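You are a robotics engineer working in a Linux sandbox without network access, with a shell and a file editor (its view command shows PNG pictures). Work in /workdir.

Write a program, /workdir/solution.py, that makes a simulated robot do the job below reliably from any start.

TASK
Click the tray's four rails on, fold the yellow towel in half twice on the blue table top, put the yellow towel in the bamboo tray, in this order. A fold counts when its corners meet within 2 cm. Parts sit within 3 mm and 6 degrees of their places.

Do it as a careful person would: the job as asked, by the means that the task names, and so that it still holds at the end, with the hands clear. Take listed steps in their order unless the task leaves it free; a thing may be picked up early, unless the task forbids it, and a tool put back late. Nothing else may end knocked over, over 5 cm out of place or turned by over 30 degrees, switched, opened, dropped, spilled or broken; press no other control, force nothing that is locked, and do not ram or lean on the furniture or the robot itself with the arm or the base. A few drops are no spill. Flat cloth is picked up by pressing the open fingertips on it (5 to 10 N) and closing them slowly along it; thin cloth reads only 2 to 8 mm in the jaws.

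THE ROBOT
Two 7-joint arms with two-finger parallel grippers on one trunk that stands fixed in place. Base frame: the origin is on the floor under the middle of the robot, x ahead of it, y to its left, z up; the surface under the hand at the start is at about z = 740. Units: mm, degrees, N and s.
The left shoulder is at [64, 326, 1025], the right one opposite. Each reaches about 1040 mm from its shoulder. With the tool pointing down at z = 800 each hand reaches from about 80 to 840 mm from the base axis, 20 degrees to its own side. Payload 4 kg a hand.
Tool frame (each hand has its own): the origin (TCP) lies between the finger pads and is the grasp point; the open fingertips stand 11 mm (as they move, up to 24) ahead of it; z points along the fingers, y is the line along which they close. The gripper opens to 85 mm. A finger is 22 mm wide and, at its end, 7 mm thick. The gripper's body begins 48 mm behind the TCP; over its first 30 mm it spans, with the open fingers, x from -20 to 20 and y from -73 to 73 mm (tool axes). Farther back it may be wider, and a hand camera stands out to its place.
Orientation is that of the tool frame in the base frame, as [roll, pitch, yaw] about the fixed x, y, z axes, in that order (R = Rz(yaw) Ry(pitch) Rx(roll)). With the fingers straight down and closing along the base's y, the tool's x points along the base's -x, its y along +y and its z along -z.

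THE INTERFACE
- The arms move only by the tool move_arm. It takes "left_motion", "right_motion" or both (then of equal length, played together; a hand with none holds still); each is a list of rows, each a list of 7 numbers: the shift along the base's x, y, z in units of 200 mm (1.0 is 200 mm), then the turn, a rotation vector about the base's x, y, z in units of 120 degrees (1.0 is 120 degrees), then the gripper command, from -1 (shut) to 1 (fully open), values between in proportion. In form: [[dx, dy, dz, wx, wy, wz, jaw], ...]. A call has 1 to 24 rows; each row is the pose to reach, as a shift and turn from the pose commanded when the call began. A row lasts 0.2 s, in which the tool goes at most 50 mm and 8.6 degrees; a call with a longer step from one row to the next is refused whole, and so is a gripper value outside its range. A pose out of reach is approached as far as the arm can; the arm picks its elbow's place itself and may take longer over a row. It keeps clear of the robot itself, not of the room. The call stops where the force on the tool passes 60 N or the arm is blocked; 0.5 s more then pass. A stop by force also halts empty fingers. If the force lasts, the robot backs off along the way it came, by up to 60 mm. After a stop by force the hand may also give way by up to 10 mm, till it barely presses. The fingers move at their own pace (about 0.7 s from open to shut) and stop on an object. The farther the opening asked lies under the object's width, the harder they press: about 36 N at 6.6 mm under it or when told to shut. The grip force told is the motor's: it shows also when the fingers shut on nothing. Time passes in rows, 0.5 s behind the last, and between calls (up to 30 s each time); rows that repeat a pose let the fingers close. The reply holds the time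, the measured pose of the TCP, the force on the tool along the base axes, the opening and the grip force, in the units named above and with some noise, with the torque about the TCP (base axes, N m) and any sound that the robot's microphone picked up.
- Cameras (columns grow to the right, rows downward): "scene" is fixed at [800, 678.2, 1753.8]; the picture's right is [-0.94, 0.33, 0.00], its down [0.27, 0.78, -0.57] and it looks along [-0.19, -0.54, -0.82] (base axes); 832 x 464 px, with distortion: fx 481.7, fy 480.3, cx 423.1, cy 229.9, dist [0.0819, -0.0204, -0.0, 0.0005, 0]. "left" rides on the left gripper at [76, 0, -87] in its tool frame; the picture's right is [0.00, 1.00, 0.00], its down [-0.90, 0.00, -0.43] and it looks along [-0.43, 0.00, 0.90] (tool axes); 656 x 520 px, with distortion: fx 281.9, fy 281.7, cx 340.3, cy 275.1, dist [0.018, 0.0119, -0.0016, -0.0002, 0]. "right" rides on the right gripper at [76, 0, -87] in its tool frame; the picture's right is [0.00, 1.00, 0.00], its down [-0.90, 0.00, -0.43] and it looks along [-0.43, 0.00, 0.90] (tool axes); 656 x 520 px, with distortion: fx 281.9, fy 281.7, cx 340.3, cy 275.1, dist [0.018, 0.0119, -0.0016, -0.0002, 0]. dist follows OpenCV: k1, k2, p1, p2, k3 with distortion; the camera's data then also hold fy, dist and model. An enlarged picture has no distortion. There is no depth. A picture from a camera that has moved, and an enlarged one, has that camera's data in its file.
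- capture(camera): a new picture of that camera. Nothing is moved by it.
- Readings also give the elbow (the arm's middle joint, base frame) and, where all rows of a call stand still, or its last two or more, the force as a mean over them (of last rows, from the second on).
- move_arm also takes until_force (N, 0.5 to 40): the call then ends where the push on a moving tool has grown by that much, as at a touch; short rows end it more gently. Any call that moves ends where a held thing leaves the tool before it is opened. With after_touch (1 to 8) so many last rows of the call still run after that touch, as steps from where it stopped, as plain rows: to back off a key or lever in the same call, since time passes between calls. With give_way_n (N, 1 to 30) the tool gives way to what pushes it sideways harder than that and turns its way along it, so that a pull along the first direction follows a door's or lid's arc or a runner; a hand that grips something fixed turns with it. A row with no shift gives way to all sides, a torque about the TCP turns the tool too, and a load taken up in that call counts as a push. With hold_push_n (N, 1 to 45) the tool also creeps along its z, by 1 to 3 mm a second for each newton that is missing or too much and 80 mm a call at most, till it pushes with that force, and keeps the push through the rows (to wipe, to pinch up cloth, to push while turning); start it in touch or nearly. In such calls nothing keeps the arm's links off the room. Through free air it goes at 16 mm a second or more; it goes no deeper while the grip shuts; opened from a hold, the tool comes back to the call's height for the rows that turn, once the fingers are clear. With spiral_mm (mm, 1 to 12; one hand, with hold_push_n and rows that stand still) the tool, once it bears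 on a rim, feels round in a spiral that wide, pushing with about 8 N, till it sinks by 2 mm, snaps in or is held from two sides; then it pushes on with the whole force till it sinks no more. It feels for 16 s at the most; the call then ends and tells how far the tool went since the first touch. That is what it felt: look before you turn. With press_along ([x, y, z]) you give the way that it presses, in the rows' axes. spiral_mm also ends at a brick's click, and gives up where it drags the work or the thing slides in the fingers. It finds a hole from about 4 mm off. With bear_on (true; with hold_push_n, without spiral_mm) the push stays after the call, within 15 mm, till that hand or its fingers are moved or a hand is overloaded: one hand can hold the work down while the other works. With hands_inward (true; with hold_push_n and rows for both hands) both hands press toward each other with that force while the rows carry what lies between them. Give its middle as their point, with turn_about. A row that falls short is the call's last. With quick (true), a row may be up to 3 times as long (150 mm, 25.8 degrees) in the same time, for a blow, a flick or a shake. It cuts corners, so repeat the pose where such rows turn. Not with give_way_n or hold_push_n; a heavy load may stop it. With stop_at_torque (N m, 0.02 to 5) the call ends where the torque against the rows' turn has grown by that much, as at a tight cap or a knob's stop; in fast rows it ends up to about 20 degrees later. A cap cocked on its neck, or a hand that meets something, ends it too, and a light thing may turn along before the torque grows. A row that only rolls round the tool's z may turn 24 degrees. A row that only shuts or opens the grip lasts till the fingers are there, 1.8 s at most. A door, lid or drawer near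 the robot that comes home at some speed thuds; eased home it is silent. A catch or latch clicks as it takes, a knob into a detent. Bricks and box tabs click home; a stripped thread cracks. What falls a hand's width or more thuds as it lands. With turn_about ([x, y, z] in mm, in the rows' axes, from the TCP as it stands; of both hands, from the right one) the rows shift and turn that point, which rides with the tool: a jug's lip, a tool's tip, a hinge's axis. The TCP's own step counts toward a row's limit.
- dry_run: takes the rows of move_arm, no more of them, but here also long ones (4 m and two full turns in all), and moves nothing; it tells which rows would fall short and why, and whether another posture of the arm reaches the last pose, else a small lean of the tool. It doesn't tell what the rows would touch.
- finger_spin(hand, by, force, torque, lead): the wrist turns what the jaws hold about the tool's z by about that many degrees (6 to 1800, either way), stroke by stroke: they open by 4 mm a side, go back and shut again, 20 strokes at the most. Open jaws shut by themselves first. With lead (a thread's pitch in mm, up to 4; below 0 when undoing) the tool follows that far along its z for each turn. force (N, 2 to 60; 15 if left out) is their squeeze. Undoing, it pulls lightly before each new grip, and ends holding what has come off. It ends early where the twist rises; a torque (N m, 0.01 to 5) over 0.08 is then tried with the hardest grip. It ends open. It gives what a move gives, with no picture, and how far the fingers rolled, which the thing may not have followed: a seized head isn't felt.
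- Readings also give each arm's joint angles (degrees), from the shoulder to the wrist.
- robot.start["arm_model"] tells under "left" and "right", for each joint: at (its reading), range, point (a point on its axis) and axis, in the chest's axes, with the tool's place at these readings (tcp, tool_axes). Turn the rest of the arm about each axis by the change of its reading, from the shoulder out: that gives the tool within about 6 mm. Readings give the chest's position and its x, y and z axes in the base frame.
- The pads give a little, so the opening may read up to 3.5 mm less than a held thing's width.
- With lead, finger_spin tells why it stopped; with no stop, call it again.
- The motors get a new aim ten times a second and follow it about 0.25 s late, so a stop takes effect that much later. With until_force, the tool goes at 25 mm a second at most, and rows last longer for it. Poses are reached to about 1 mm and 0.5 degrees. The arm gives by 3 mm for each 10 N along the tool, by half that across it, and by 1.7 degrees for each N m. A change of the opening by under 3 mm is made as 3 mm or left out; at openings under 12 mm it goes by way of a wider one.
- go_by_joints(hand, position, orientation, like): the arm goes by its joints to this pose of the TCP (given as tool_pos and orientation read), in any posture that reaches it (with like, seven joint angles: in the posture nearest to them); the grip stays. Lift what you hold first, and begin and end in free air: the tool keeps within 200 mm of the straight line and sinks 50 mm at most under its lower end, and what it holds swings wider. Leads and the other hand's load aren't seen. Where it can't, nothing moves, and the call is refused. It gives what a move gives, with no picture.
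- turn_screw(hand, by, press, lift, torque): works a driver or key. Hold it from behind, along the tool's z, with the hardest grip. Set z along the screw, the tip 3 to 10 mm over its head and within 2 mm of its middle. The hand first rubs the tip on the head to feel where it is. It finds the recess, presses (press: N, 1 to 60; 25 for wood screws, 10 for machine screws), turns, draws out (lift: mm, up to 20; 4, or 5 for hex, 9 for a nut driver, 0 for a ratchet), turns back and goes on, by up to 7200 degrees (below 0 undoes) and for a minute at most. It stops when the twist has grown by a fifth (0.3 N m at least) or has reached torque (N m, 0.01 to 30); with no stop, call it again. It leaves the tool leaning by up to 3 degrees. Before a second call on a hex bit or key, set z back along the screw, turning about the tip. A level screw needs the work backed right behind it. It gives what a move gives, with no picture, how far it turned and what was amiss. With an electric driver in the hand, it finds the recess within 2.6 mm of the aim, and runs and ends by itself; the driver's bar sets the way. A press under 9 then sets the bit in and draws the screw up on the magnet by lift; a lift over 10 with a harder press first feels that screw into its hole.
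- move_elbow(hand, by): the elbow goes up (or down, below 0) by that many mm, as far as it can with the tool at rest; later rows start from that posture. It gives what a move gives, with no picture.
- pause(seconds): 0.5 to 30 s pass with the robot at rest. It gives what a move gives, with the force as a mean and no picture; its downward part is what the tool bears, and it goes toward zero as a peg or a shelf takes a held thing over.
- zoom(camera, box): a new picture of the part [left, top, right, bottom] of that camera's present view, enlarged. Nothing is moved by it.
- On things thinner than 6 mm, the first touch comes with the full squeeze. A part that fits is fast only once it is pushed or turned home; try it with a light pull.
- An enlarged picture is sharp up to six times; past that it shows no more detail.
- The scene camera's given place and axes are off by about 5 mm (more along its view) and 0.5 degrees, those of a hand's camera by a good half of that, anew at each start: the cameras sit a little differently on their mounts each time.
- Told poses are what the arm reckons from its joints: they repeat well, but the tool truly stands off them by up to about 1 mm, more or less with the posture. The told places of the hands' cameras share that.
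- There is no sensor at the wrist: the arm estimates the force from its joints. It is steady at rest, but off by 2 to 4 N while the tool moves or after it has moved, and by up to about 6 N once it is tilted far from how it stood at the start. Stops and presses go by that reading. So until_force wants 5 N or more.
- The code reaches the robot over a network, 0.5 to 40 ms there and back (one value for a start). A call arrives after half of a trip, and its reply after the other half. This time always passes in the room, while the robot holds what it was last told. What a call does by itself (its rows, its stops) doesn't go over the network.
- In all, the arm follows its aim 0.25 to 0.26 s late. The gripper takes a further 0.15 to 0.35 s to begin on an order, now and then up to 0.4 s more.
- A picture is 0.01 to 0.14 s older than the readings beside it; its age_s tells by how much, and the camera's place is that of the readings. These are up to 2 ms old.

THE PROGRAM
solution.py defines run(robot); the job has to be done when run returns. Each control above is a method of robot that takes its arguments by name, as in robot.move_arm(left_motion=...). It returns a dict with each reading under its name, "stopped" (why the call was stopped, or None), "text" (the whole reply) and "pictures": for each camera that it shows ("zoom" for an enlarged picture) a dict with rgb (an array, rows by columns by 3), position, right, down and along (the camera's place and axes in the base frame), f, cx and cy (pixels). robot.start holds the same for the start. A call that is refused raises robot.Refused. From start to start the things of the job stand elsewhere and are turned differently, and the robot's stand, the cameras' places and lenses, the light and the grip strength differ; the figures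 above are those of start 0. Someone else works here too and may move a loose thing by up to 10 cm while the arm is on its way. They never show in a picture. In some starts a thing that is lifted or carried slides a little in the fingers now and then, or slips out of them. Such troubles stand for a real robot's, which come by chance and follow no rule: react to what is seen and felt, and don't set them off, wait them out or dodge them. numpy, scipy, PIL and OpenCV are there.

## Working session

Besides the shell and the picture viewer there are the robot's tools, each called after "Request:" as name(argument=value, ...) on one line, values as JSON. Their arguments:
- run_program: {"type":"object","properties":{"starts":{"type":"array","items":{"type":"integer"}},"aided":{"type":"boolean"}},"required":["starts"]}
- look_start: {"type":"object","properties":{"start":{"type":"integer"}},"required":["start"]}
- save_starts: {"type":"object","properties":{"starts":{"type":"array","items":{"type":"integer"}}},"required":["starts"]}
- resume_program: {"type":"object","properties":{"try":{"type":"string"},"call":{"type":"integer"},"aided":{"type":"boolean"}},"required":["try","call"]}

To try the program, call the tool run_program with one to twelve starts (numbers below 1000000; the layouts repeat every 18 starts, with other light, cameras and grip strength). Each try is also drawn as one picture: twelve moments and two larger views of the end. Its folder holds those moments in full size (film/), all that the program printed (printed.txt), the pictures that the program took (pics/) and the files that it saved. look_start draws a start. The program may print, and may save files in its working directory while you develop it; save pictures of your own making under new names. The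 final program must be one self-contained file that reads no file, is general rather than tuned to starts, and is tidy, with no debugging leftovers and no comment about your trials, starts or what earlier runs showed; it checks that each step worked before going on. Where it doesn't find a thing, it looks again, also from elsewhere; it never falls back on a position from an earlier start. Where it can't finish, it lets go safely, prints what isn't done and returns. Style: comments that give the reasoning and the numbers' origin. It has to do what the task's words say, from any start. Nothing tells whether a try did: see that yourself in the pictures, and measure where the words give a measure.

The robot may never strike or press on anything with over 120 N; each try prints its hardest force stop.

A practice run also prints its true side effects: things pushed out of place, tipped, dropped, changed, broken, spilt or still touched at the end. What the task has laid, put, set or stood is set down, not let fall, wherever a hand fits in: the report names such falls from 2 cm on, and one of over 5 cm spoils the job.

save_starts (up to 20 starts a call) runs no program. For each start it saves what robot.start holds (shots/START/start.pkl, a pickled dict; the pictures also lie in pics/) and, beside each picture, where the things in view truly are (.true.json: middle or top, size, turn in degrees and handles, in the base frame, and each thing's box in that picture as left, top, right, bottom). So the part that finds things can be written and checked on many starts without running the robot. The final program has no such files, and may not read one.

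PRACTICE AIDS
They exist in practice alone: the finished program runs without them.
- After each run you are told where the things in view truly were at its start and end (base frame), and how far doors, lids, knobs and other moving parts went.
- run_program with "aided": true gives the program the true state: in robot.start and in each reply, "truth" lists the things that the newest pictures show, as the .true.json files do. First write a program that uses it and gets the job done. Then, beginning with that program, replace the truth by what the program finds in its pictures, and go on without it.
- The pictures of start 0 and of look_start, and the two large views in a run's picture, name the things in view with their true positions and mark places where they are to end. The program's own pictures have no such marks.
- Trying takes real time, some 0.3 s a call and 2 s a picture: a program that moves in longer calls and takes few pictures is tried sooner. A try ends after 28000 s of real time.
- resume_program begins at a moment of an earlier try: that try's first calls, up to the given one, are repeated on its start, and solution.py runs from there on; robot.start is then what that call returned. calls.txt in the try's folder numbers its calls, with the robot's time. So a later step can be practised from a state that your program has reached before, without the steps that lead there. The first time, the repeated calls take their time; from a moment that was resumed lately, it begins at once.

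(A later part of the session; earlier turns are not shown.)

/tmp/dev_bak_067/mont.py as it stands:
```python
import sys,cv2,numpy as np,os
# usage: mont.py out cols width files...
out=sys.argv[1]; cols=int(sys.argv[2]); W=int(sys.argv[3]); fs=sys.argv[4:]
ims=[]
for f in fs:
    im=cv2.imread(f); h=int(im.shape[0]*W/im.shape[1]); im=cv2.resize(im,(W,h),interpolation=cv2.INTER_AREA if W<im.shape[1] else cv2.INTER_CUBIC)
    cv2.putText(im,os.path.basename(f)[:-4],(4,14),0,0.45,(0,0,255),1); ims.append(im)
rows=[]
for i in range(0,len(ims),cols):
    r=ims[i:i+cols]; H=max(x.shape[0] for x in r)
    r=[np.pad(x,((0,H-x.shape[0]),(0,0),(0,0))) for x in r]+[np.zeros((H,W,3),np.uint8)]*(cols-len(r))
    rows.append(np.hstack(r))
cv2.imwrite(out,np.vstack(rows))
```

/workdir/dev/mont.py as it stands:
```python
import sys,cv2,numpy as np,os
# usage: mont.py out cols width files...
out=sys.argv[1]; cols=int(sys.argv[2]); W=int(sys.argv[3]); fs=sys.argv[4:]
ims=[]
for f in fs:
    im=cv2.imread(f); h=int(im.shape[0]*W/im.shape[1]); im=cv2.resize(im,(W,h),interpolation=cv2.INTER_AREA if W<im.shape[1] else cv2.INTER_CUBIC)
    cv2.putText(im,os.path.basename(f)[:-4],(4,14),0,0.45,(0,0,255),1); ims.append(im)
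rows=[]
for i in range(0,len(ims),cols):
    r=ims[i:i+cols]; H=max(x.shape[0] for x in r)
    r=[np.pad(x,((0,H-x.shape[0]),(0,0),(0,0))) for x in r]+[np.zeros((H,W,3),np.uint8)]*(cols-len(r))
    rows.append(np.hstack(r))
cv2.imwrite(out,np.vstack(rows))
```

```bash
cd /workdir; python3 dev/mont.py pics/m.png 6 1800 runs/071_start103/c*.png; grep -v PRINT runs/071_start103/log.txt | sed -n '/RAILS DONE/,$p' | cut -c1-190 | head -70
```

```text
[201 266s] RAILS DONE 13 {'z1': 28.0, 'short1': 6.0, 'zl1': -30.0}
[201 266s] > drag_tray [ 531.3 -345.   180. ]
[214 283s] see 0.23 [[458,59,741],[455,-84,741],[633,-103,741],[579,87,741]] (143 179 198 124 238 211) 0.22 809
[216 283s]   reset left
[227 304s] see 0.56 [[448,91,741],[465,-92,741],[707,-178,741],[689,231,741]] (184 257 409 279 373 393) 0.54 790
[239 321s] see 0.91 [[394,252,741],[409,-197,741],[688,-165,741],[708,224,741]] (449 281 390 315 510 516) 0.90 758
[251 335s] see 0.92 [[393,250,741],[426,-191,741],[708,-153,741],[707,243,741]] (442 285 396 314 512 517) 0.91 759
[262 354s] < unroll None side 3 [ 3.8  6.1  8.1 28.1] [424.5 313.9 404.1 307.8]
[265 357s] see 0.69 [[394,261,741],[426,-75,741],[705,-35,741],[707,243,741]] (338 282 278 314 429 424) 0.67 773
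[281 376s] see 0.94 [[404,247,741],[411,-201,741],[704,-167,741],[717,226,741]] (448 295 393 314 511 525) 0.92 756
[295 396s] see 0.94 [[393,256,741],[428,-188,741],[718,-138,741],[709,256,741]] (445 294 394 316 511 525) 0.92 756
[306 411s] < unroll None side 3 [ 2.7  4.1  6.1 21.7] [422.1 312.9 418.2 312.1]
[309 414s] see 0.68 [[394,258,741],[427,-70,741],[716,-15,741],[708,256,741]] (330 294 271 314 422 430) 0.67 773
[325 435s] see 0.94 [[414,248,741],[411,-201,741],[704,-169,741],[728,222,741]] (449 295 392 315 508 529) 0.93 756
[339 453s] see 0.94 [[391,255,741],[434,-189,741],[721,-134,741],[708,257,741]] (446 292 391 317 510 523) 0.92 756
[350 467s] < unroll None side 1 [ 3.1  3.1  5.8 21.8] [419.4 314.4 420.2 311.5]
[353 470s] see 0.69 [[398,138,741],[435,-190,741],[721,-135,741],[715,142,741]] (330 291 277 317 423 434) 0.67 772
[367 489s] see 0.94 [[390,255,741],[435,-190,741],[720,-133,741],[707,258,741]] (447 291 391 317 509 524) 0.93 756
[383 511s] see 0.95 [[411,247,741],[408,-200,741],[703,-167,741],[728,223,741]] (447 297 391 318 507 530) 0.93 757
[392 524s] < unroll None side 2 [ 3.1  2.6  8.8 17.5] [416.1 315.7 426.7 314.5]
[398 529s] see 0.82 [[528,241,741],[523,-199,741],[773,-178,741],[807,210,741]] (440 251 389 281 485 498) 0.81 773
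[413 548s] see 0.95 [[391,257,741],[399,-195,741],[695,-152,741],[708,240,741]] (452 299 392 317 510 534) 0.93 759
[425 562s] see 0.95 [[395,254,741],[404,-195,741],[699,-154,741],[711,238,741]] (449 298 392 316 509 531) 0.92 759
[436 579s] < unroll None side 3 [ 2.9  3.9  8.1 20.6] [416.  314.7 426.8 313.4]
[439 583s] see 0.69 [[393,257,741],[407,-78,741],[701,-33,741],[709,240,741]] (335 297 273 316 423 439) 0.67 768
[455 604s] see 0.95 [[408,246,741],[408,-203,741],[704,-166,741],[724,224,741]] (449 298 391 317 507 531) 0.93 758
[469 623s] see 0.95 [[391,253,741],[429,-193,741],[720,-134,741],[708,256,741]] (448 297 390 317 508 529) 0.92 758
[478 635s] < unroll None side 0 [ 3.6  3.6  6.5 20.1] [419.5 315.9 425.5 311.9]
[481 637s] see 0.69 [[370,257,741],[394,-189,741],[643,-108,741],[594,248,741]] (447 262 359 224 456 481) 0.66 762
[496 652s] see 0.92 [[392,249,741],[435,-195,741],[714,-160,741],[709,245,741]] (446 281 405 317 521 518) 0.91 758
[512 672s] see 0.94 [[400,242,741],[414,-206,741],[708,-172,741],[716,227,741]] (448 296 399 316 516 528) 0.92 757
[523 688s] < unroll None side 1 [ 9.4  3.9 10.5 16.1] [419.7 314.1 431.  306.1]
[526 692s] see 0.69 [[398,125,741],[415,-207,741],[708,-172,741],[714,108,741]] (332 295 280 316 429 434) 0.68 773
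[540 712s] see 0.95 [[391,256,741],[430,-194,741],[719,-138,741],[708,257,741]] (452 294 395 317 513 530) 0.93 758
[551 727s] FAILED Traceback (most recent call last):
  File "solution.py", line 1753, in run
    towel_stage(A)
    ~~~~~~~~~~~^^^
  File "solution.py", line 1734, in towel_stage
    C,S=spread(A); log('SPREAD',S.lengths,S.faults,S.skew)
        ~~~~~~^^^
  File "solution.py", line 1323, in spread
    raise Stuck("the towel would not lie flat")
<run_path>.Stuck: the towel would not lie flat
```

View /workdir/pics/m.png

```text
read_image /workdir/pics/m.png failed: ret.returncode=1, ret.stderr=b'convert: the picture is 10800x5764 pixels; each side may be at most 4096\n'
```

```bash
cd /workdir; cat dev/mont.py; python3 dev/mont.py pics/m.png 3 470 runs/071_start103/c{214,239,251,265,295,398,413,496,540}.png
```

```text
import sys,cv2,numpy as np,os
# usage: mont.py out cols width files...
out=sys.argv[1]; cols=int(sys.argv[2]); W=int(sys.argv[3]); fs=sys.argv[4:]
ims=[]
for f in fs:
    im=cv2.imread(f); h=int(im.shape[0]*W/im.shape[1]); im=cv2.resize(im,(W,h),interpolation=cv2.INTER_AREA if W<im.shape[1] else cv2.INTER_CUBIC)
    cv2.putText(im,os.path.basename(f)[:-4],(4,14),0,0.45,(0,0,255),1); ims.append(im)
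rows=[]
for i in range(0,len(ims),cols):
    r=ims[i:i+cols]; H=max(x.shape[0] for x in r)
    r=[np.pad(x,((0,H-x.shape[0]),(0,0),(0,0))) for x in r]+[np.zeros((H,W,3),np.uint8)]*(cols-len(r))
    rows.append(np.hstack(r))
cv2.imwrite(out,np.vstack(rows))
```

View /workdir/pics/m.png

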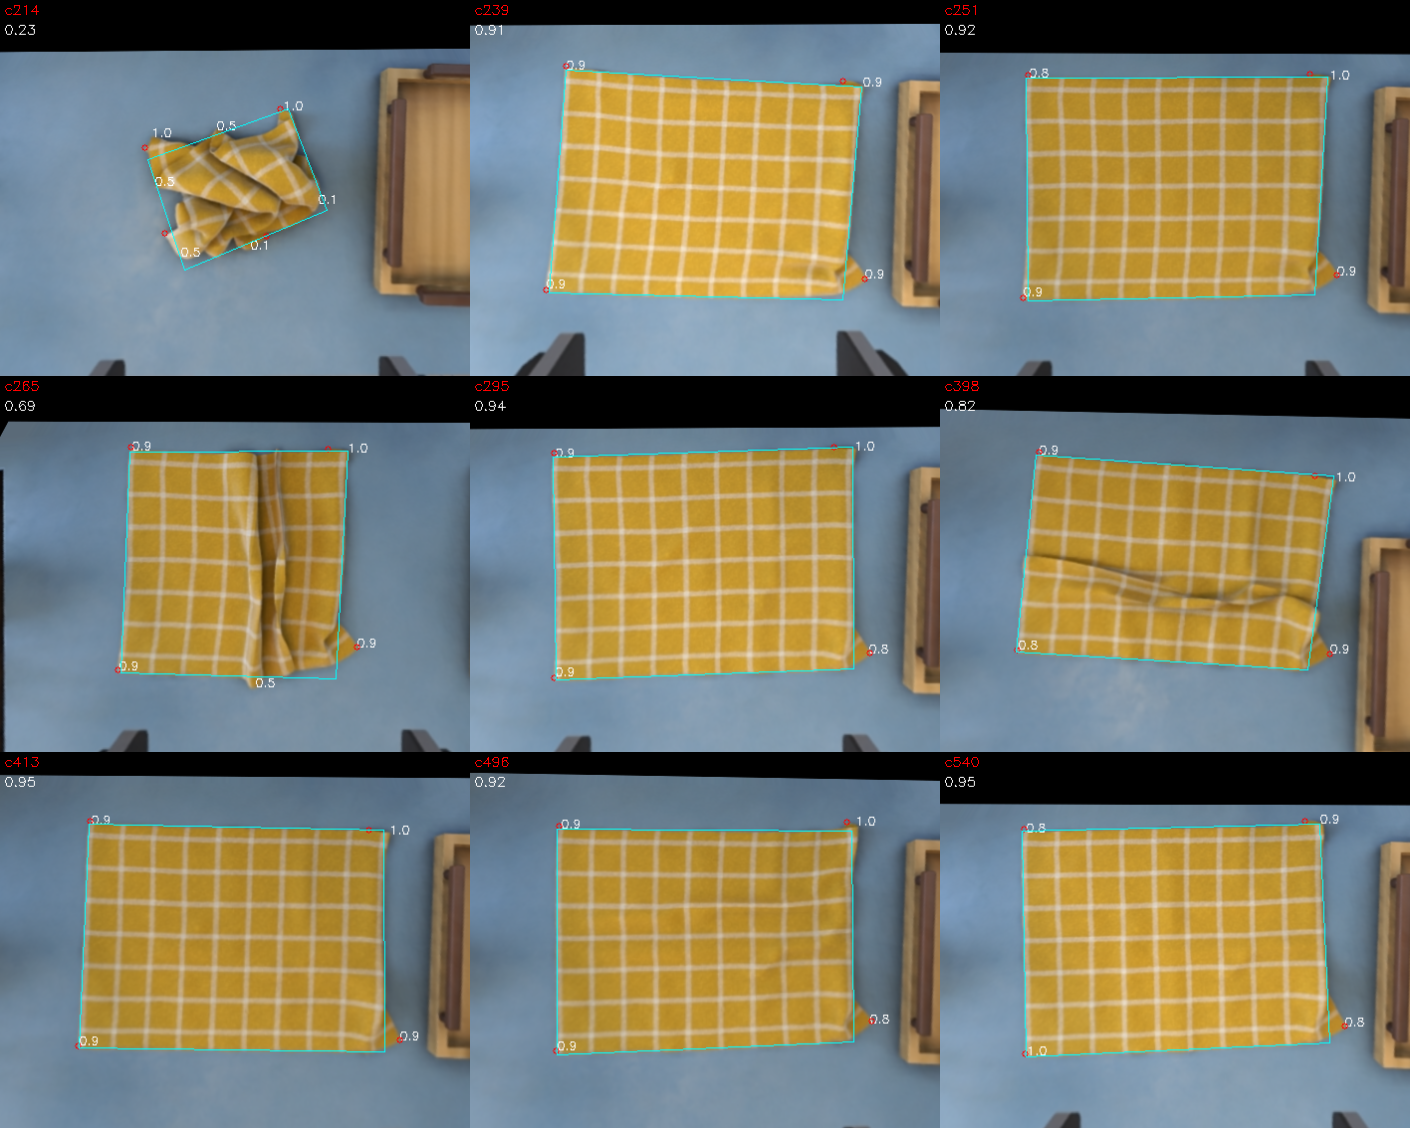

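```bash
cd /workdir; python3 dev/an4.py 071 | cut -c1-170
```

```text
start100  10 {'z1': 48.0, 'short1': 15.0, 'zl1': -15.0}
   348s] SPREAD [451.1 309.6 450.1 313.6] [3.3 3.4 4.  4. ] 2.90
  F1 (0.90 0.00)  (-3.00 -6.00) (0.88 -1.50)  (-3.00 2.00)
     P1 ( -9  13) P2 ( 20  12) [315.6 229.1 334.8 225.4] [ 6.8 18.6 18.6  6.8] 9.27
  FOLD2  MAX 19  P2t (  8  11) P1t ( -2  16) P1b (  8   0)  [161.2 234.6 170.5 232.5] [2.7 8.5 8.5 3.5] 3.26 
  STOWED MAX 23  P2t (  9  -1) P1t ( -6  16) P1b (  5   1)  [229.9 161.8 223.6 162.9] [13.2 13.2  3.9  7.6] [ 443.9
start101  11 {'z1': 12.0, 'short1': 2.0, 'zl1': -45.0}
   302s] SPREAD [453.5 307.5 448.1 312.6] [3.8 4.3 3.4 3.8] 0.74
  F1 (0.90 0.00)  (-4.00 0.00) (0.89 2.00)  (-4.00 -1.00) (0.88 3.50)  (-2.00 -1.00)
     P1 ( 12  13) P2 ( 11   4) [320.7 230.9 322.6 212.4] [ 5.5 10.5 10.5  5.3] 0.03
  FOLD2  MAX 20  P2t ( -1   3) P1t (-13  13) P1b ( -3   3)  [157.6 233.8 164.4 239.1] [ 6.2  6.2 13.  13. ] 9.07 
  STOWED MAX 23  P2t (  1   0) P1t (-12  17) P1b (  2   1)  [227.9 155.9 225.7 163.6] [7.  4.1 3.3 7. ] [ 438.2 -28
start103  13 {'z1': 28.0, 'short1': 6.0, 'zl1': -30.0}
  FAILED <run_path>.Stuck: the towel would not lie flat
      C,S=spread(A); log('SPREAD',S.lengths,S.faults,S.skew)
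start104  14 {'z1': 48.0, 'short1': 15.0, 'zl1': -15.0}
  ! again, because stopped in row 11 (right hand): the arm was blocked (hand on the other arm)
   528s] SPREAD [446.5 314.7 452.5 314.4] [5.1 5.1 6.4 6.4] 9.37
  F1 (0.90 0.00)  (3.00 -10.0) (0.88 -6.50)  (-3.00 -3.00)
     P1 (  6  11) P2 ( 18   1) [325.4 228.1 322.5 221.8] [5.1 8.9 8.9 5.1] 12.1
  FOLD2  MAX 22  P2t (  8  20) P1t (  0  18) P1b ( -4  10)  [159.8 237.9 178.1 232. ] [ 3.9 14.3 14.3  5.9] 8.34 
  STOWED MAX 20  P2t ( 19   2) P1t ( 11  16) P1b ( 17   4)  [250.1 161.9 219.7 164. ] [23.9 23.9 14.7 18.1] [ 474.5
start106  16 {'z1': 35.0, 'short1': 9.0}
   400s] SPREAD [447.9 316.4 450.8 309.8] [7.8 7.8 3.3 3.3] 5.35
  F1 (0.90 0.00)  (-6.00 1.00) (0.89 3.50)  (-1.00 3.00)
     P1 (  2   6) P2 ( 14  10) [321.3 228.6 323.9 225.2] [ 2.6 15.4 15.4  2.6] 11.6
  FOLD2  MAX  8  P2t (  6   5) P1t (  0   7) P1b (  0   1)  [160.6 232.3 167.3 230.7] [ 3.7 18.3 18.3  4.7] 2.59 
  STOWED MAX 19  P2t (  6  -1) P1t ( -7  12) P1b (  0   0)  [234.3 154.1 219.9 163.4] [5.9 5.9 4.1 4.5] [ 519.9 -27
start107  17 {'z1': 28.0, 'short1': 6.0, 'zl1': -30.0}
   601s] SPREAD [455.8 310.9 452.4 316.5] [4.3 4.3 5.3 3.6] 2.10
  F1 (0.90 0.00)  (2.00 2.00)
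     P1 ( -3  10) P2 ( 16   9) [325.  232.4 330.1 216. ] [ 4.1 17.4 17.4  3.5] 6.38
  FOLD2  MAX 26  P2t (  7   3) P1t (-13  17) P1b ( -2   6)  [160.5 235.1 166.  246.9] [ 4.5  4.5 16.6 16.6] 12.1 
  STOWED MAX 66  P2t ( 10  -3) P1t (-35  45) P1b (-15  15)  [265.4 152.  222.2 182.8] [35.2  8.8  4.6 35.2] [ 453.8
start108  0 {'z1': 35.0, 'short1': 9.0}
   556s] SPREAD [434.5 317.3 440.6 313.3] [4.2 4.4 4.4 7.1] 3.03
  F1 (0.90 0.00)  (6.00 0.00) (0.92 -3.00)  (4.00 2.00) (0.93 -4.00)  (3.00 3.00)
     P1 ( -3   5) P2 ( 15   7) [324.2 224.5 326.2 228.5] [ 5.7 12.1 12.1  6.3] 1.17
  FOLD2  MAX 24  P2t ( 13   5) P1t ( -7  15) P1b ( -1   4)  [162.2 231.5 166.9 240.9] [10.8 10.8 12.5 12.5] 11.3 
  STOWED MAX 26  P2t ( 11   0) P1t ( -4  20) P1b (  5   2)  [230.2 160.9 221.6 164.3] [6.7 6.1 3.5 6.7] [ 474.5 -28
start110  2 {'z1': 48.0, 'short1': 15.0, 'zl1': -15.0}
   350s] SPREAD [457.5 311.4 447.8 312.9] [7.1 7.1 6.3 5.5] 3.88
  F1 (0.90 0.00)  (-6.00 -11.0) (0.86 -2.50)  (-4.00 1.00) (0.85 0.00)  (-2.00 2.00)
     P1 (  1   9) P2 (  5  -2) [324.7 227.6 320.2 217.9] [5.5 8.  8.  3.6] 0.39
  FOLD2  MAX 14  P2t (  0  11) P1t ( -8  12) P1b ( -3   5)  [157.7 232.1 168.2 234.6] [5.4 6.6 8.3 8.3] 6.31 
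  STOWED MAX 22  P2t ( -4   7) P1t ( -6  21) P1b (  0   2)  [226.7 160.5 218.5 163.2] [4.3 3.7 4.5 5.7] [ 486.5 -28
start96  6 {'z1': 48.0, 'short1': 15.0, 'zl1': -15.0}
  ! again, because stopped in row 14 (left hand): the arm was blocked (arm near the other arm)
   644s] SPREAD [453.7 316.1 446.6 314.7] [5.6 5.6 5.8 5.8] 9.74
  F1 (0.90 0.00)  (4.00 -6.00) (0.89 -5.00)  (0.00 0.00)
     P1 (-10  14) P2 ( 19  14) [325.4 231.2 332.5 219.6] [ 6.8 14.7 14.7  6.8] 7.40
  FOLD2  MAX 22  P2t (  9  13) P1t ( -7  21) P1b (  3   4)  [159.7 231.3 174.3 235.3] [3.1 8.1 8.7 8.7] 1.27 
  STOWED MAX 32  P2t ( 12   2) P1t (-12  23) P1b (  1   4)  [229.4 149.  219.9 169.5] [11.9  4.5  4.5 11.9] [ 447.6
start97  7 {'z1': 12.0, 'short1': 2.0, 'zl1': -45.0}
   450s] SPREAD [451.6 309.3 451.2 315.7] [6.1 3.6 3.8 6.1] 13.8
  F1 (0.90 0.00)  (1.00 1.00)
     P1 ( 38   2) P2 ( 18   2) [319.5 229.9 321.4 224.3] [ 3.9 13.3 13.3  5.6] 10.7
  FOLD2  MAX 28  P2t ( -4  17) P1t ( 18  14) P1b ( -9   8)  [157.9 237.4 176.8 230.7] [ 5.1 15.2 15.2  9. ] 7.46 
  STOWED MAX 22  P2t ( -5   8) P1t ( -3  10) P1b (-18  12)  [225.4 157.  213.2 159.3] [ 7.   7.9  4.5 16.2] [ 490.6
start98  8 {'z1': 35.0, 'short1': 9.0}
   432s] SPREAD [453.7 310.9 450.6 311.4] [5.1 2.9 3.2 5.1] 9.07
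  F1 (0.90 0.00)  (2.00 -6.00) (0.89 -4.00)  (-3.00 1.00)
     P1 ( -1  11) P2 ( 15  11) [325.  228.9 326.2 225.6] [ 6.2 15.8 15.8  6.2] 7.16
  FOLD2  MAX 27  P2t (  5  11) P1t ( -5  21) P1b (  0   5)  [161.8 228.7 171.4 240.7] [ 2.7  4.4 13.2 13.2] 10.2 
  STOWED MAX 54  P2t ( -1   9) P1t (-24  46) P1b (-11  15)  [257.4 159.4 217.  170.4] [29.3  6.3  7.  29.3] [ 450.6
start99  9 {'z1': 28.0, 'short1': 6.0, 'zl1': -30.0}
   542s] SPREAD [452.9 315.8 443.1 314.6] [6.6 4.7 4.4 6.6] 0.94
  F1 (0.90 0.00)  (4.00 -1.00) (0.91 -2.50)  (-3.00 -2.00)
     P1 (  3   9) P2 ( 11   8) [321.  227.1 325.3 224.6] [ 6.5 11.4 11.4  6.5] 3.80
  FOLD2  MAX 17  P2t (  3  12) P1t ( -5  14) P1b ( -3   5)  [160.1 231.1 171.  232.6] [3.7 8.3 8.3 7.9] 6.58 
  STOWED MAX 19  P2t (  7   0) P1t ( -4  14) P1b ( -1   1)  [229.2 159.7 218.8 162.6] [3.4 5.2 7.6 4.1] [ 440.4 -27
```

```bash
cd /workdir; python3 dev/an5.py 071 FOLD1 STOWED 96 98 99 106 107 | cut -c1-150
```

```text
start106
  pinched  P2b-R ( 72 678 -255) P2t ( 14  10   0) P1t (  5 -307   2) P1b (  5 -313   0) w 8.80 85.3  z [  2. 256.] top  18
  under    P2b-R ( 15 307 -32) P2t ( 17   5   0) P1t (-93 -294   2) P1b (-93 -299   0) w 7.50 70.4  z [60. 33.] top  77
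  scooped  P2b-R (  2 278  -7) P2t ( 14   9   0) P1t (-33 -300  22) P1b (-31 -304  20) w 7.50 2.40  z [60.  8.] top  77
  carried  P2b-R (-42  24 -271) P2t (  9  -8  -7) P1t (  5 -24 292) P1b (  9 -26 295) w 7.50 2.40  z [307. 316.] top  354
  at C     P2b-R (-26 -64 -35) P2t (  5   6  -2) P1t (  2  36  55) P1b (  5  34  55) w 7.50 2.40  z [36. 38.] top  59
  open     P2b-R (-18 -52 -21) P2t (  4   7  -2) P1t (  7  13  29) P1b (  6  12  27) w 43.5 23.5  z [ 8. 24.] top  39
  off      P2b-R (-32  -6 -70) P2t (  5   6  -2) P1t ( -1   7   3) P1b (  0   1   2) w 43.5 23.5  z [89. 73.] top  18
  pinched  P2b-R (-26 -113   0) P2t (  4   7  -2) P1t ( -3   7   2) P1b ( -1   3   2) w 6.80 11.6  z [2. 3.] top  32
  carried  P2b-R (-14  -5 -129) P2t (  8   0  -4) P1t ( -6   1  19) P1b (  0  -4   4) w 3.70 10.5  z [219. 219.] top  248
  carried  P2b-R ( -9  -4 -130) P2t (  8   1  -3) P1t (  0  -1  21) P1b (  3  -4   5) w 3.70 10.5  z [224. 225.] top  256
  carried  P2b-R (-11  -1 -129) P2t (  8   1  -4) P1t (  0  -2  20) P1b (  3  -5   5) w 3.70 10.5  z [165. 166.] top  196
  carried  P2b-R (-11 -15 -128) P2t (  8  -1  -4) P1t ( -3   1  19) P1b (  2  -4   4) w 3.70 10.5  z [142. 140.] top  172
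  carried  P2b-R (-14 -68 -107) P2t (  8   0  -4) P1t ( -4   1  17) P1b (  1  -5   5) w 3.70 10.5  z [122. 122.] top  154
  carried  P2b-R (-13 -105 -62) P2t (  8   2  -5) P1t ( -5   3  19) P1b (  1  -4   5) w 3.70 10.5  z [93. 92.] top  124
  carried  P2b-R (-16 -87 -18) P2t (  6  -1  -2) P1t ( -6   2  -1) P1b (  0   2   4) w 3.70 6.10  z [54. 55.] top  86
  carried  P2b-R (-12 -102   8) P2t (  5  -1  -2) P1t ( -6   2  -2) P1b (  0   1   4) w 3.70 6.10  z [29. 28.] top  58
  carried  P2b-R (-11 -124 -10) P2t (  6  -1  -1) P1t ( -7  12   3) P1b (  0   0   4) w 3.70 6.10  z [21. 20.] top  52
  open     P2b-R ( -9 -135 -11) P2t (  6  -1  -1) P1t ( -7  12   3) P1b (  0   0   3) w 33.7 34.0  z [19. 21.] top  48
  off      P2b-R (-10 -135 -92) P2t (  6  -1  -1) P1t ( -7  12   3) P1b (  0   0   4) w 33.7 34.0  z [101. 102.] top  39
start107
  pinched  P2b-R ( 32 673 -255) P2t ( 17  10   1) P1t ( 10 -304   1) P1b ( 13 -313   1) w 9.60 85.2  z [  1. 256.] top  27
  under    P2b-R ( 31 310 -31) P2t ( 20   3   1) P1t (-101 -287   1) P1b (-100 -298   1) w 8.80 70.4  z [62. 32.] top  88
  scooped  P2b-R (  2 283  -7) P2t ( 15   6   1) P1t (-39 -294  25) P1b (-32 -305  21) w 8.40 2.40  z [62.  8.] top  88
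  carried  P2b-R (-24 -43 -279) P2t ( -2  24  -9) P1t (-14  49 296) P1b ( -5  37 303) w 3.60 2.40  z [307. 317.] top  348
  at C     P2b-R (-28 -58 -36) P2t (  7   4  -2) P1t ( -8  45  57) P1b (  3  34  53) w 3.60 2.40  z [35. 39.] top  60
  open     P2b-R (-16 -49 -20) P2t (  6   5  -2) P1t (-14  18  26) P1b ( -1  12  24) w 44.0 24.4  z [ 9. 23.] top  32
  off      P2b-R (-22  -3 -70) P2t (  7   3  -2) P1t (-13  17   7) P1b ( -1   6   2) w 44.0 24.4  z [89. 73.] top  23
  pinched  P2b-R (-13 -125  -1) P2t (  6   5  -2) P1t (-23  32   4) P1b ( -2   4   2) w 8.00 4.40  z [2. 4.] top  32
  carried  P2b-R ( 13  -4 -142) P2t ( 11   6  -3) P1t (-46  -7  58) P1b (-17   1  17) w 7.60 4.00  z [221. 219.] top  251
  carried  P2b-R ( 23  -3 -140) P2t ( 12   4  -4) P1t (-53 -11  58) P1b (-20   0  16) w 7.20 4.00  z [225. 224.] top  258
  carried  P2b-R ( 20  -3 -141) P2t ( 12   7  -4) P1t (-51  -7  58) P1b (-19   1  16) w 7.20 4.00  z [165. 165.] top  197
  carried  P2b-R ( 15 -16 -140) P2t ( 14   1   0) P1t (-46   1  53) P1b (-18   3  15) w 7.20 4.00  z [140. 141.] top  172
  carried  P2b-R ( 10 -74 -118) P2t ( 12   2  -3) P1t (-44  17  47) P1b (-17  -1  16) w 7.20 4.00  z [122. 123.] top  153
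  carried  P2b-R (  3 -110 -71) P2t ( 12   0  -5) P1t (-40  31  34) P1b (-15   0  20) w 7.20 4.00  z [92. 92.] top  122
  carried  P2b-R (  4 -83  -6) P2t ( 11  -1  -2) P1t (-38  10 -37) P1b (-17  -2 -10) w 7.20 4.00  z [55. 54.] top  85
  carried  P2b-R (  4 -97  18) P2t ( 11  -2  -1) P1t (-38  11 -36) P1b (-16  -2 -10) w 7.20 4.00  z [29. 29.] top  58
  carried  P2b-R (  2 -137 -10) P2t (  9  -1   0) P1t (-37  46   0) P1b (-15  15   1) w 7.20 4.00  z [20. 21.] top  49
  open     P2b-R (  5 -151  -9) P2t (  9  -2  -1) P1t (-38  43  -1) P1b (-16  14   1) w 33.6 34.4  z [22. 21.] top  46
  off      P2b-R (  5 -151 -90) P2t ( 10  -2  -1) P1t (-38  43   0) P1b (-16  14   1) w 33.6 34.4  z [101. 102.] top  32
_start96
  pinched  P2b-R ( 29 686 -246) P2t ( 20  13  -8) P1t (  7 -300  -8) P1b ( 22 -314  -6) w 4.80 85.2  z [  2. 255.] top  26
  under    P2b-R ( 35 305 -23) P2t ( 24   4  -9) P1t (-109 -279  -9) P1b (-102 -296  -7) w 4.50 71.5  z [61. 33.] top  85
  scooped  P2b-R (  9 279   2) P2t ( 23  10  -9) P1t (-43 -291  12) P1b (-34 -301  16) w 4.50 2.50  z [60.  8.] top  85
  carried  P2b-R (-22  14 -281) P2t (  0  -1  -6) P1t (-14 -14 294) P1b ( -3 -20 308) w 4.50 2.50  z [308. 318.] top  350
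  at C     P2b-R (-25 -60 -37) P2t (  9  13   0) P1t ( -8  47  52) P1b (  7  35  56) w 4.50 2.50  z [35. 38.] top  61
  open     P2b-R (-15 -50 -22) P2t (  5  16   0) P1t (-10  20  17) P1b (  5  14  32) w 44.5 24.5  z [ 8. 23.] top  33
  off      P2b-R (-24   0 -73) P2t ( 10  13   0) P1t ( -7  21   0) P1b (  3   3   7) w 44.5 24.5  z [89. 74.] top  26
  pinched  P2b-R (-17 -128  -2) P2t (  7  14   0) P1t (-12  20   0) P1b (  2   4   7) w 8.00 12.8  z [2. 3.] top  33
  carried  P2b-R ( -6   8 -131) P2t ( 10  -4   2) P1t (-18  -3  33) P1b ( -4  -8  10) w 7.50 6.80  z [221. 219.] top  252
  carried  P2b-R ( -1  -6 -132) P2t (  7  -4   3) P1t (-20  -1  34) P1b ( -5  -7  11) w 7.50 6.80  z [224. 225.] top  256
  carried  P2b-R ( -1   0 -131) P2t (  7  -3   3) P1t (-20  -3  34) P1b ( -4  -9  11) w 7.50 6.80  z [166. 165.] top  198
  carried  P2b-R ( -6 -11 -132) P2t (  8  -3   3) P1t (-18   3  34) P1b ( -3  -9  12) w 7.50 6.80  z [139. 140.] top  171
  carried  P2b-R (-12 -69 -107) P2t ( 10   3   2) P1t (-19   8  27) P1b ( -1 -11  14) w 7.50 6.80  z [122. 123.] top  154
  carried  P2b-R (-15 -110 -54) P2t ( 10   1   4) P1t (-17  24  10) P1b ( -1   1  15) w 7.50 6.80  z [93. 92.] top  124
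  carried  P2b-R (-19 -90 -26) P2t ( 11   2  -6) P1t (-13  13 -20) P1b (  2   4   1) w 7.50 6.80  z [55. 55.] top  86
  carried  P2b-R (-18 -106   0) P2t ( 10   2  -6) P1t (-14  14 -20) P1b (  2   4   1) w 7.50 6.80  z [28. 29.] top  59
  carried  P2b-R (-19 -125 -11) P2t ( 12   2   0) P1t (-14  21   0) P1b (  2   3   5) w 7.50 6.80  z [21. 20.] top  52
  open     P2b-R (-16 -142 -13) P2t ( 12   3   1) P1t (-13  21   0) P1b (  1   4   6) w 34.0 33.5  z [22. 22.] top  41
  off      P2b-R (-15 -143 -92) P2t ( 12   3   0) P1t (-14  22   0) P1b (  1   4   6) w 34.0 33.5  z [101. 101.] top  35
_start98
  pinched  P2b-R ( 27 685 -254) P2t ( 16  11   0) P1t ( 13 -301  14) P1b ( 18 -314   1) w 8.40 85.2  z [  2. 256.] top  24
  under    P2b-R ( 20 309 -31) P2t ( 20   4   0) P1t (-96 -287   8) P1b (-90 -301   0) w 7.20 71.6  z [61. 33.] top  80
  scooped  P2b-R ( -4 282  -6) P2t ( 17   9   0) P1t (-30 -298  18) P1b (-27 -305  21) w 7.20 2.40  z [61.  8.] top  80
  carried  P2b-R (-28 -52 -276) P2t ( -7  29 -11) P1t ( -9  55 292) P1b ( -4  49 302) w 4.00 2.40  z [307. 317.] top  349
  at C     P2b-R (-29 -59 -37) P2t (  5  11  -1) P1t ( -3  47  54) P1b (  4  37  56) w 4.00 2.40  z [35. 39.] top  58
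  open     P2b-R (-19 -51 -21) P2t (  2  12  -1) P1t ( -9  27  33) P1b (  2  14  29) w 44.0 24.4  z [ 7. 23.] top  35
  off      P2b-R (-27  -4 -72) P2t (  5  11  -1) P1t ( -5  21  16) P1b (  0   5   6) w 44.0 24.4  z [89. 74.] top  23
  pinched  P2b-R (-25 -123  -1) P2t (  3  12  -1) P1t (-11  26   7) P1b ( -1   6   6) w 6.40 5.20  z [3. 3.] top  30
  carried  P2b-R ( -7  -2 -143) P2t (  4   2   4) P1t (-30 -12  65) P1b (-12  -3  21) w 3.20 4.40  z [220. 219.] top  247
  carried  P2b-R (-10  -7 -144) P2t (  0   3   4) P1t (-32 -13  65) P1b (-13  -1  23) w 3.20 4.40  z [225. 225.] top  255
  carried  P2b-R ( -9  -9 -143) P2t (  2   3   3) P1t (-32  -9  64) P1b (-13  -1  22) w 3.20 4.40  z [166. 165.] top  195
  carried  P2b-R (-12 -19 -140) P2t (  3   7   2) P1t (-27   0  52) P1b (-11  -2  18) w 3.20 4.40  z [139. 141.] top  168
  carried  P2b-R (-12 -68 -117) P2t (  2   5   3) P1t (-27   3  56) P1b (-10  -7  20) w 3.20 4.40  z [125. 123.] top  152
  carried  P2b-R (-15 -106 -64) P2t (  2   3   2) P1t (-25  32  41) P1b ( -9  -1  27) w 3.20 4.40  z [91. 91.] top  119
  carried  P2b-R (-12 -87  -9) P2t ( -1  -2 -12) P1t (-28  19 -26) P1b (-11   1 -11) w 3.20 4.40  z [55. 55.] top  81
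  carried  P2b-R (-14 -102  17) P2t ( -1  -1 -11) P1t (-25  25 -20) P1b (-11   3 -11) w 3.20 4.40  z [28. 28.] top  54
  carried  P2b-R (-14 -133  -9) P2t ( -1   9  -2) P1t (-24  47  16) P1b (-11  16   4) w 3.20 4.40  z [21. 20.] top  48
  open     P2b-R (-15 -148 -10) P2t ( -1   9  -2) P1t (-23  47  14) P1b (-11  15   5) w 33.6 34.4  z [21. 21.] top  36
  off      P2b-R (-14 -149 -91) P2t ( -1   9  -2) P1t (-23  46  14) P1b (-11  15   5) w 33.6 34.4  z [102. 102.] top  36
_start99
  pinched  P2b-R ( 31 684 -248) P2t ( 11   8  -6) P1t ( 11 -304   1) P1b ( 11 -314  -7) w 8.30 85.1  z [  1. 257.] top  21
  under    P2b-R ( 12 308 -24) P2t ( 13   4  -6) P1t (-90 -292  -4) P1b (-89 -302  -7) w 8.00 71.5  z [61. 33.] top  79
  scooped  P2b-R ( -2 281   1) P2t ( 13   5  -5) P1t (-28 -301  13) P1b (-27 -305  15) w 8.00 2.40  z [61.  8.] top  79
  carried  P2b-R (-33 -43 -277) P2t (  1   4  -3) P1t ( -2  40 294) P1b (  0  38 301) w 8.00 2.40  z [306. 318.] top  350
  at C     P2b-R (-29 -61 -37) P2t (  4  12  -1) P1t ( -1  40  51) P1b (  3  36  54) w 8.00 2.40  z [35. 39.] top  57
  open     P2b-R (-17 -50 -20) P2t (  1  12  -1) P1t ( -5  18  27) P1b ( -2  12  28) w 44.0 24.3  z [ 8. 22.] top  32
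  off      P2b-R (-27  -3 -73) P2t (  4  11   0) P1t ( -4  15   7) P1b ( -3   5   6) w 44.0 24.3  z [90. 74.] top  17
  pinched  P2b-R (-20 -127  -3) P2t (  3  11   0) P1t ( -6  13   6) P1b ( -3   4   5) w 4.00 12.5  z [2. 4.] top  29
  carried  P2b-R (-22  17 -124) P2t (  7  -4  -4) P1t ( -7 -28  17) P1b ( -3 -11   2) w 3.50 11.5  z [220. 220.] top  246
  carried  P2b-R (-20  15 -124) P2t (  8  -3  -4) P1t ( -5 -29  17) P1b ( -2 -13   2) w 3.50 11.5  z [225. 224.] top  255
  carried  P2b-R (-20  13 -125) P2t (  7  -4  -4) P1t ( -5 -27  18) P1b ( -3 -11   3) w 3.50 11.5  z [166. 165.] top  196
  carried  P2b-R (-23 -11 -126) P2t (  8  -2  -2) P1t ( -4 -15  21) P1b ( -2  -9   4) w 3.50 11.5  z [140. 140.] top  168
  carried  P2b-R (-23 -69 -104) P2t (  9   2  -4) P1t ( -4  -8  24) P1b ( -1  -7   4) w 3.50 11.5  z [124. 123.] top  151
  carried  P2b-R (-24 -104 -59) P2t ( 10   3  -6) P1t ( -4   5  21) P1b ( -1  -5   6) w 3.50 11.5  z [92. 91.] top  118
  carried  P2b-R (-26 -88 -21) P2t (  8  -1  -3) P1t ( -4   3  -4) P1b (  0   1   4) w 3.50 11.5  z [55. 55.] top  81
  carried  P2b-R (-27 -102   3) P2t (  9  -2  -2) P1t ( -3   3  -4) P1b (  1   0   4) w 3.50 11.5  z [28. 28.] top  54
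  carried  P2b-R (-24 -126 -11) P2t (  7   0   0) P1t ( -5  13   6) P1b ( -1   0   6) w 3.50 11.5  z [21. 20.] top  48
  open     P2b-R (-25 -135 -12) P2t (  7   0   0) P1t ( -4  14   6) P1b ( -1   1   6) w 33.6 33.6  z [21. 21.] top  43
  off      P2b-R (-24 -138 -93) P2t (  7   0   0) P1t ( -4  14   6) P1b ( -1   1   6) w 33.6 33.6  z [101. 102.] top  42
```

```bash
cd /workdir; for d in runs/071_*; do echo -n "${d##*_} "; grep -E "TRIAL 0.90 " $d/log.txt | sed 's/.*crease//' | tr '\n' ' '; sed -n '/FOLD1/,/STOWED/p' $d/log.txt | grep -E "pinched|carried" | sed 's/.* w //; s/ tips.*//' | head -4 | tr '\n' '|'; echo -n " unrolls: "; grep -c "< unroll" $d/log.txt; done; ls runs/071_start107/pics | tail -42 | tr '\n' ' '; grep -n -E "FOLD2|pinched|STOWED" runs/071_start107/log.txt | cut -c1-40;  grep -n -E "FOLD2|pinched|STOWED" runs/071_start106/log.txt | cut -c1-40
```

```text
start100  (165.5 173.5) 5.70 84.8|4.40 2.30|3.90 11.7|3.90 11.2| unrolls: 1
start101  (158.5 97.5) 7.90 85.1|4.00 2.40|6.80 12.1|3.30 11.7| unrolls: 0
start103  unrolls: 7
start104  (170.5 213.5) 6.70 85.1|2.90 2.40|6.70 8.30|4.50 4.80| unrolls: 1
start106  (170.5 103.5) 8.80 85.3|7.50 2.40|6.80 11.6|3.70 10.5| unrolls: 0
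start107  (167.5 112.5) 9.60 85.2|3.60 2.40|8.00 4.40|7.60 4.00| unrolls: 2
start108  (172.5 107.5) 6.00 85.3|4.10 2.40|8.00 11.6|6.00 11.2| unrolls: 2
start110  (163.5 165.5) 8.70 85.1|6.90 2.30|3.70 3.90|3.70 3.70| unrolls: 0
start96  (166.5 100.5) 4.80 85.2|4.50 2.50|8.00 12.8|7.50 6.80| unrolls: 5
start97  (160.5 213.5) 9.70 85.3|9.40 3.20|7.60 11.2|7.20 4.70| unrolls: 1
start98  (167.5 106.5) 8.40 85.2|4.00 2.40|6.40 5.20|3.20 4.40| unrolls: 1
start99  (158.5 115.5) 8.30 85.1|8.00 2.40|4.00 12.5|3.50 11.5| unrolls: 4
536_right.json 536_right.png 539_right.json 539_right.png 543_left.json 543_left.png 544_right.json 544_right.png 549_scene.json 549_scene.png 551_scene.json 551_scene.png 554_scene.json 554_scene.png 556_scene.json 556_scene.png 558_scene.json 558_scene.png 560_scene.json 560_scene.png 562_scene.json 562_scene.png 564_scene.json 564_scene.png 566_scene.json 566_scene.png 568_scene.json 568_scene.png 570_scene.json 570_scene.png 571_left.json 571_left.png 572_right.json 572_right.png 574_scene.json 574_scene.png 575_left.json 575_left.png 576_right.json 576_right.png 579_right.json 579_right.png 53:[411 611s]   pinched [[392,219,5],[39
63:[444 651s]   pinched [[443,-30,2],[44
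75:[479 698s] FOLD2 [160.5 235.1 166.  2
82:[505 733s]   pinched [[490,-65,7],[52
96:[535 761s] STOWED [265.4 152.  222.2 
41:[294 410s]   pinched [[431,221,2],[42
54:[337 463s]   pinched [[476,-28,3],[47
66:[372 509s] FOLD2 [160.6 232.3 167.3 2
74:[402 551s]   pinched [[524,-67,5],[52
88:[432 579s] STOWED [234.3 154.1 219.9 
```

```bash
cd /workdir; for s in 107 98 106; do ls runs/071_start$s/pics | grep png | tail -34 | head -20 | tr '\n' ' '; echo; done; grep -n -E "FOLD2|pinched|STOWED" runs/071_start98/log.txt | cut -c1-30; tail -22 runs/071_start107/log.txt | head -9 | cut -c1-200
```

```text
504_left.png 505_right.png 508_left.png 509_right.png 510_scene.png 513_scene.png 514_left.png 515_right.png 517_scene.png 518_left.png 519_right.png 522_right.png 525_right.png 536_right.png 539_right.png 543_left.png 544_right.png 549_scene.png 551_scene.png 554_scene.png 
431_left.png 432_right.png 435_left.png 436_right.png 437_scene.png 440_scene.png 441_left.png 442_right.png 444_scene.png 445_left.png 446_right.png 449_right.png 452_right.png 464_right.png 467_right.png 470_left.png 471_right.png 475_scene.png 477_scene.png 480_scene.png 
394_right.png 397_left.png 398_right.png 399_scene.png 402_scene.png 403_left.png 404_right.png 406_scene.png 407_left.png 408_right.png 411_right.png 414_right.png 426_right.png 429_right.png 432_right.png 437_left.png 438_right.png 442_scene.png 444_scene.png 447_scene.png 
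50:[332 442s]   pinched [[394,
63:[375 493s]   pinched [[440,
75:[410 539s] FOLD2 [161.8 228
81:[435 573s]   pinched [[492,
95:[465 603s] STOWED [257.4 15
[479 698s] FOLD2 [160.5 235.1 166.  246.9] [ 4.5  4.5 16.6 16.6] 12.1 [[621.4 144.9]
 [478.1 217.2]
 [371.7   7.6]
 [514.1 -77.6]]
[482 702s] > drag_tray [ 450. -290.   90.]
[496 721s] see 0.28 [[499,-64,750],[514,-58,745],[520,-59,743],[520,-51,741]] (17 6 8 26 23 10) 0.27 763
[497 721s]   reset left
[505 733s]   pinched [[490,-65,7],[524,-61,5],[529,-61,3],[528,-53,1]] (34 5 8 40 39 10) w 8.00 4.40 tips [[511,163,2],[426,11,4]] top 32
[505 733s]    corners ([484.7 206.5] [375.5   2.9])
```

```bash
cd /workdir; python3 dev/mont.py pics/m.png 3 560 runs/071_start107/pics/{539_right,543_left,544_right}.png runs/071_start98/pics/{467_right,470_left,471_right}.png runs/071_start106/pics/{432_right,437_left,438_right}.png
```

```text
(no output)
```

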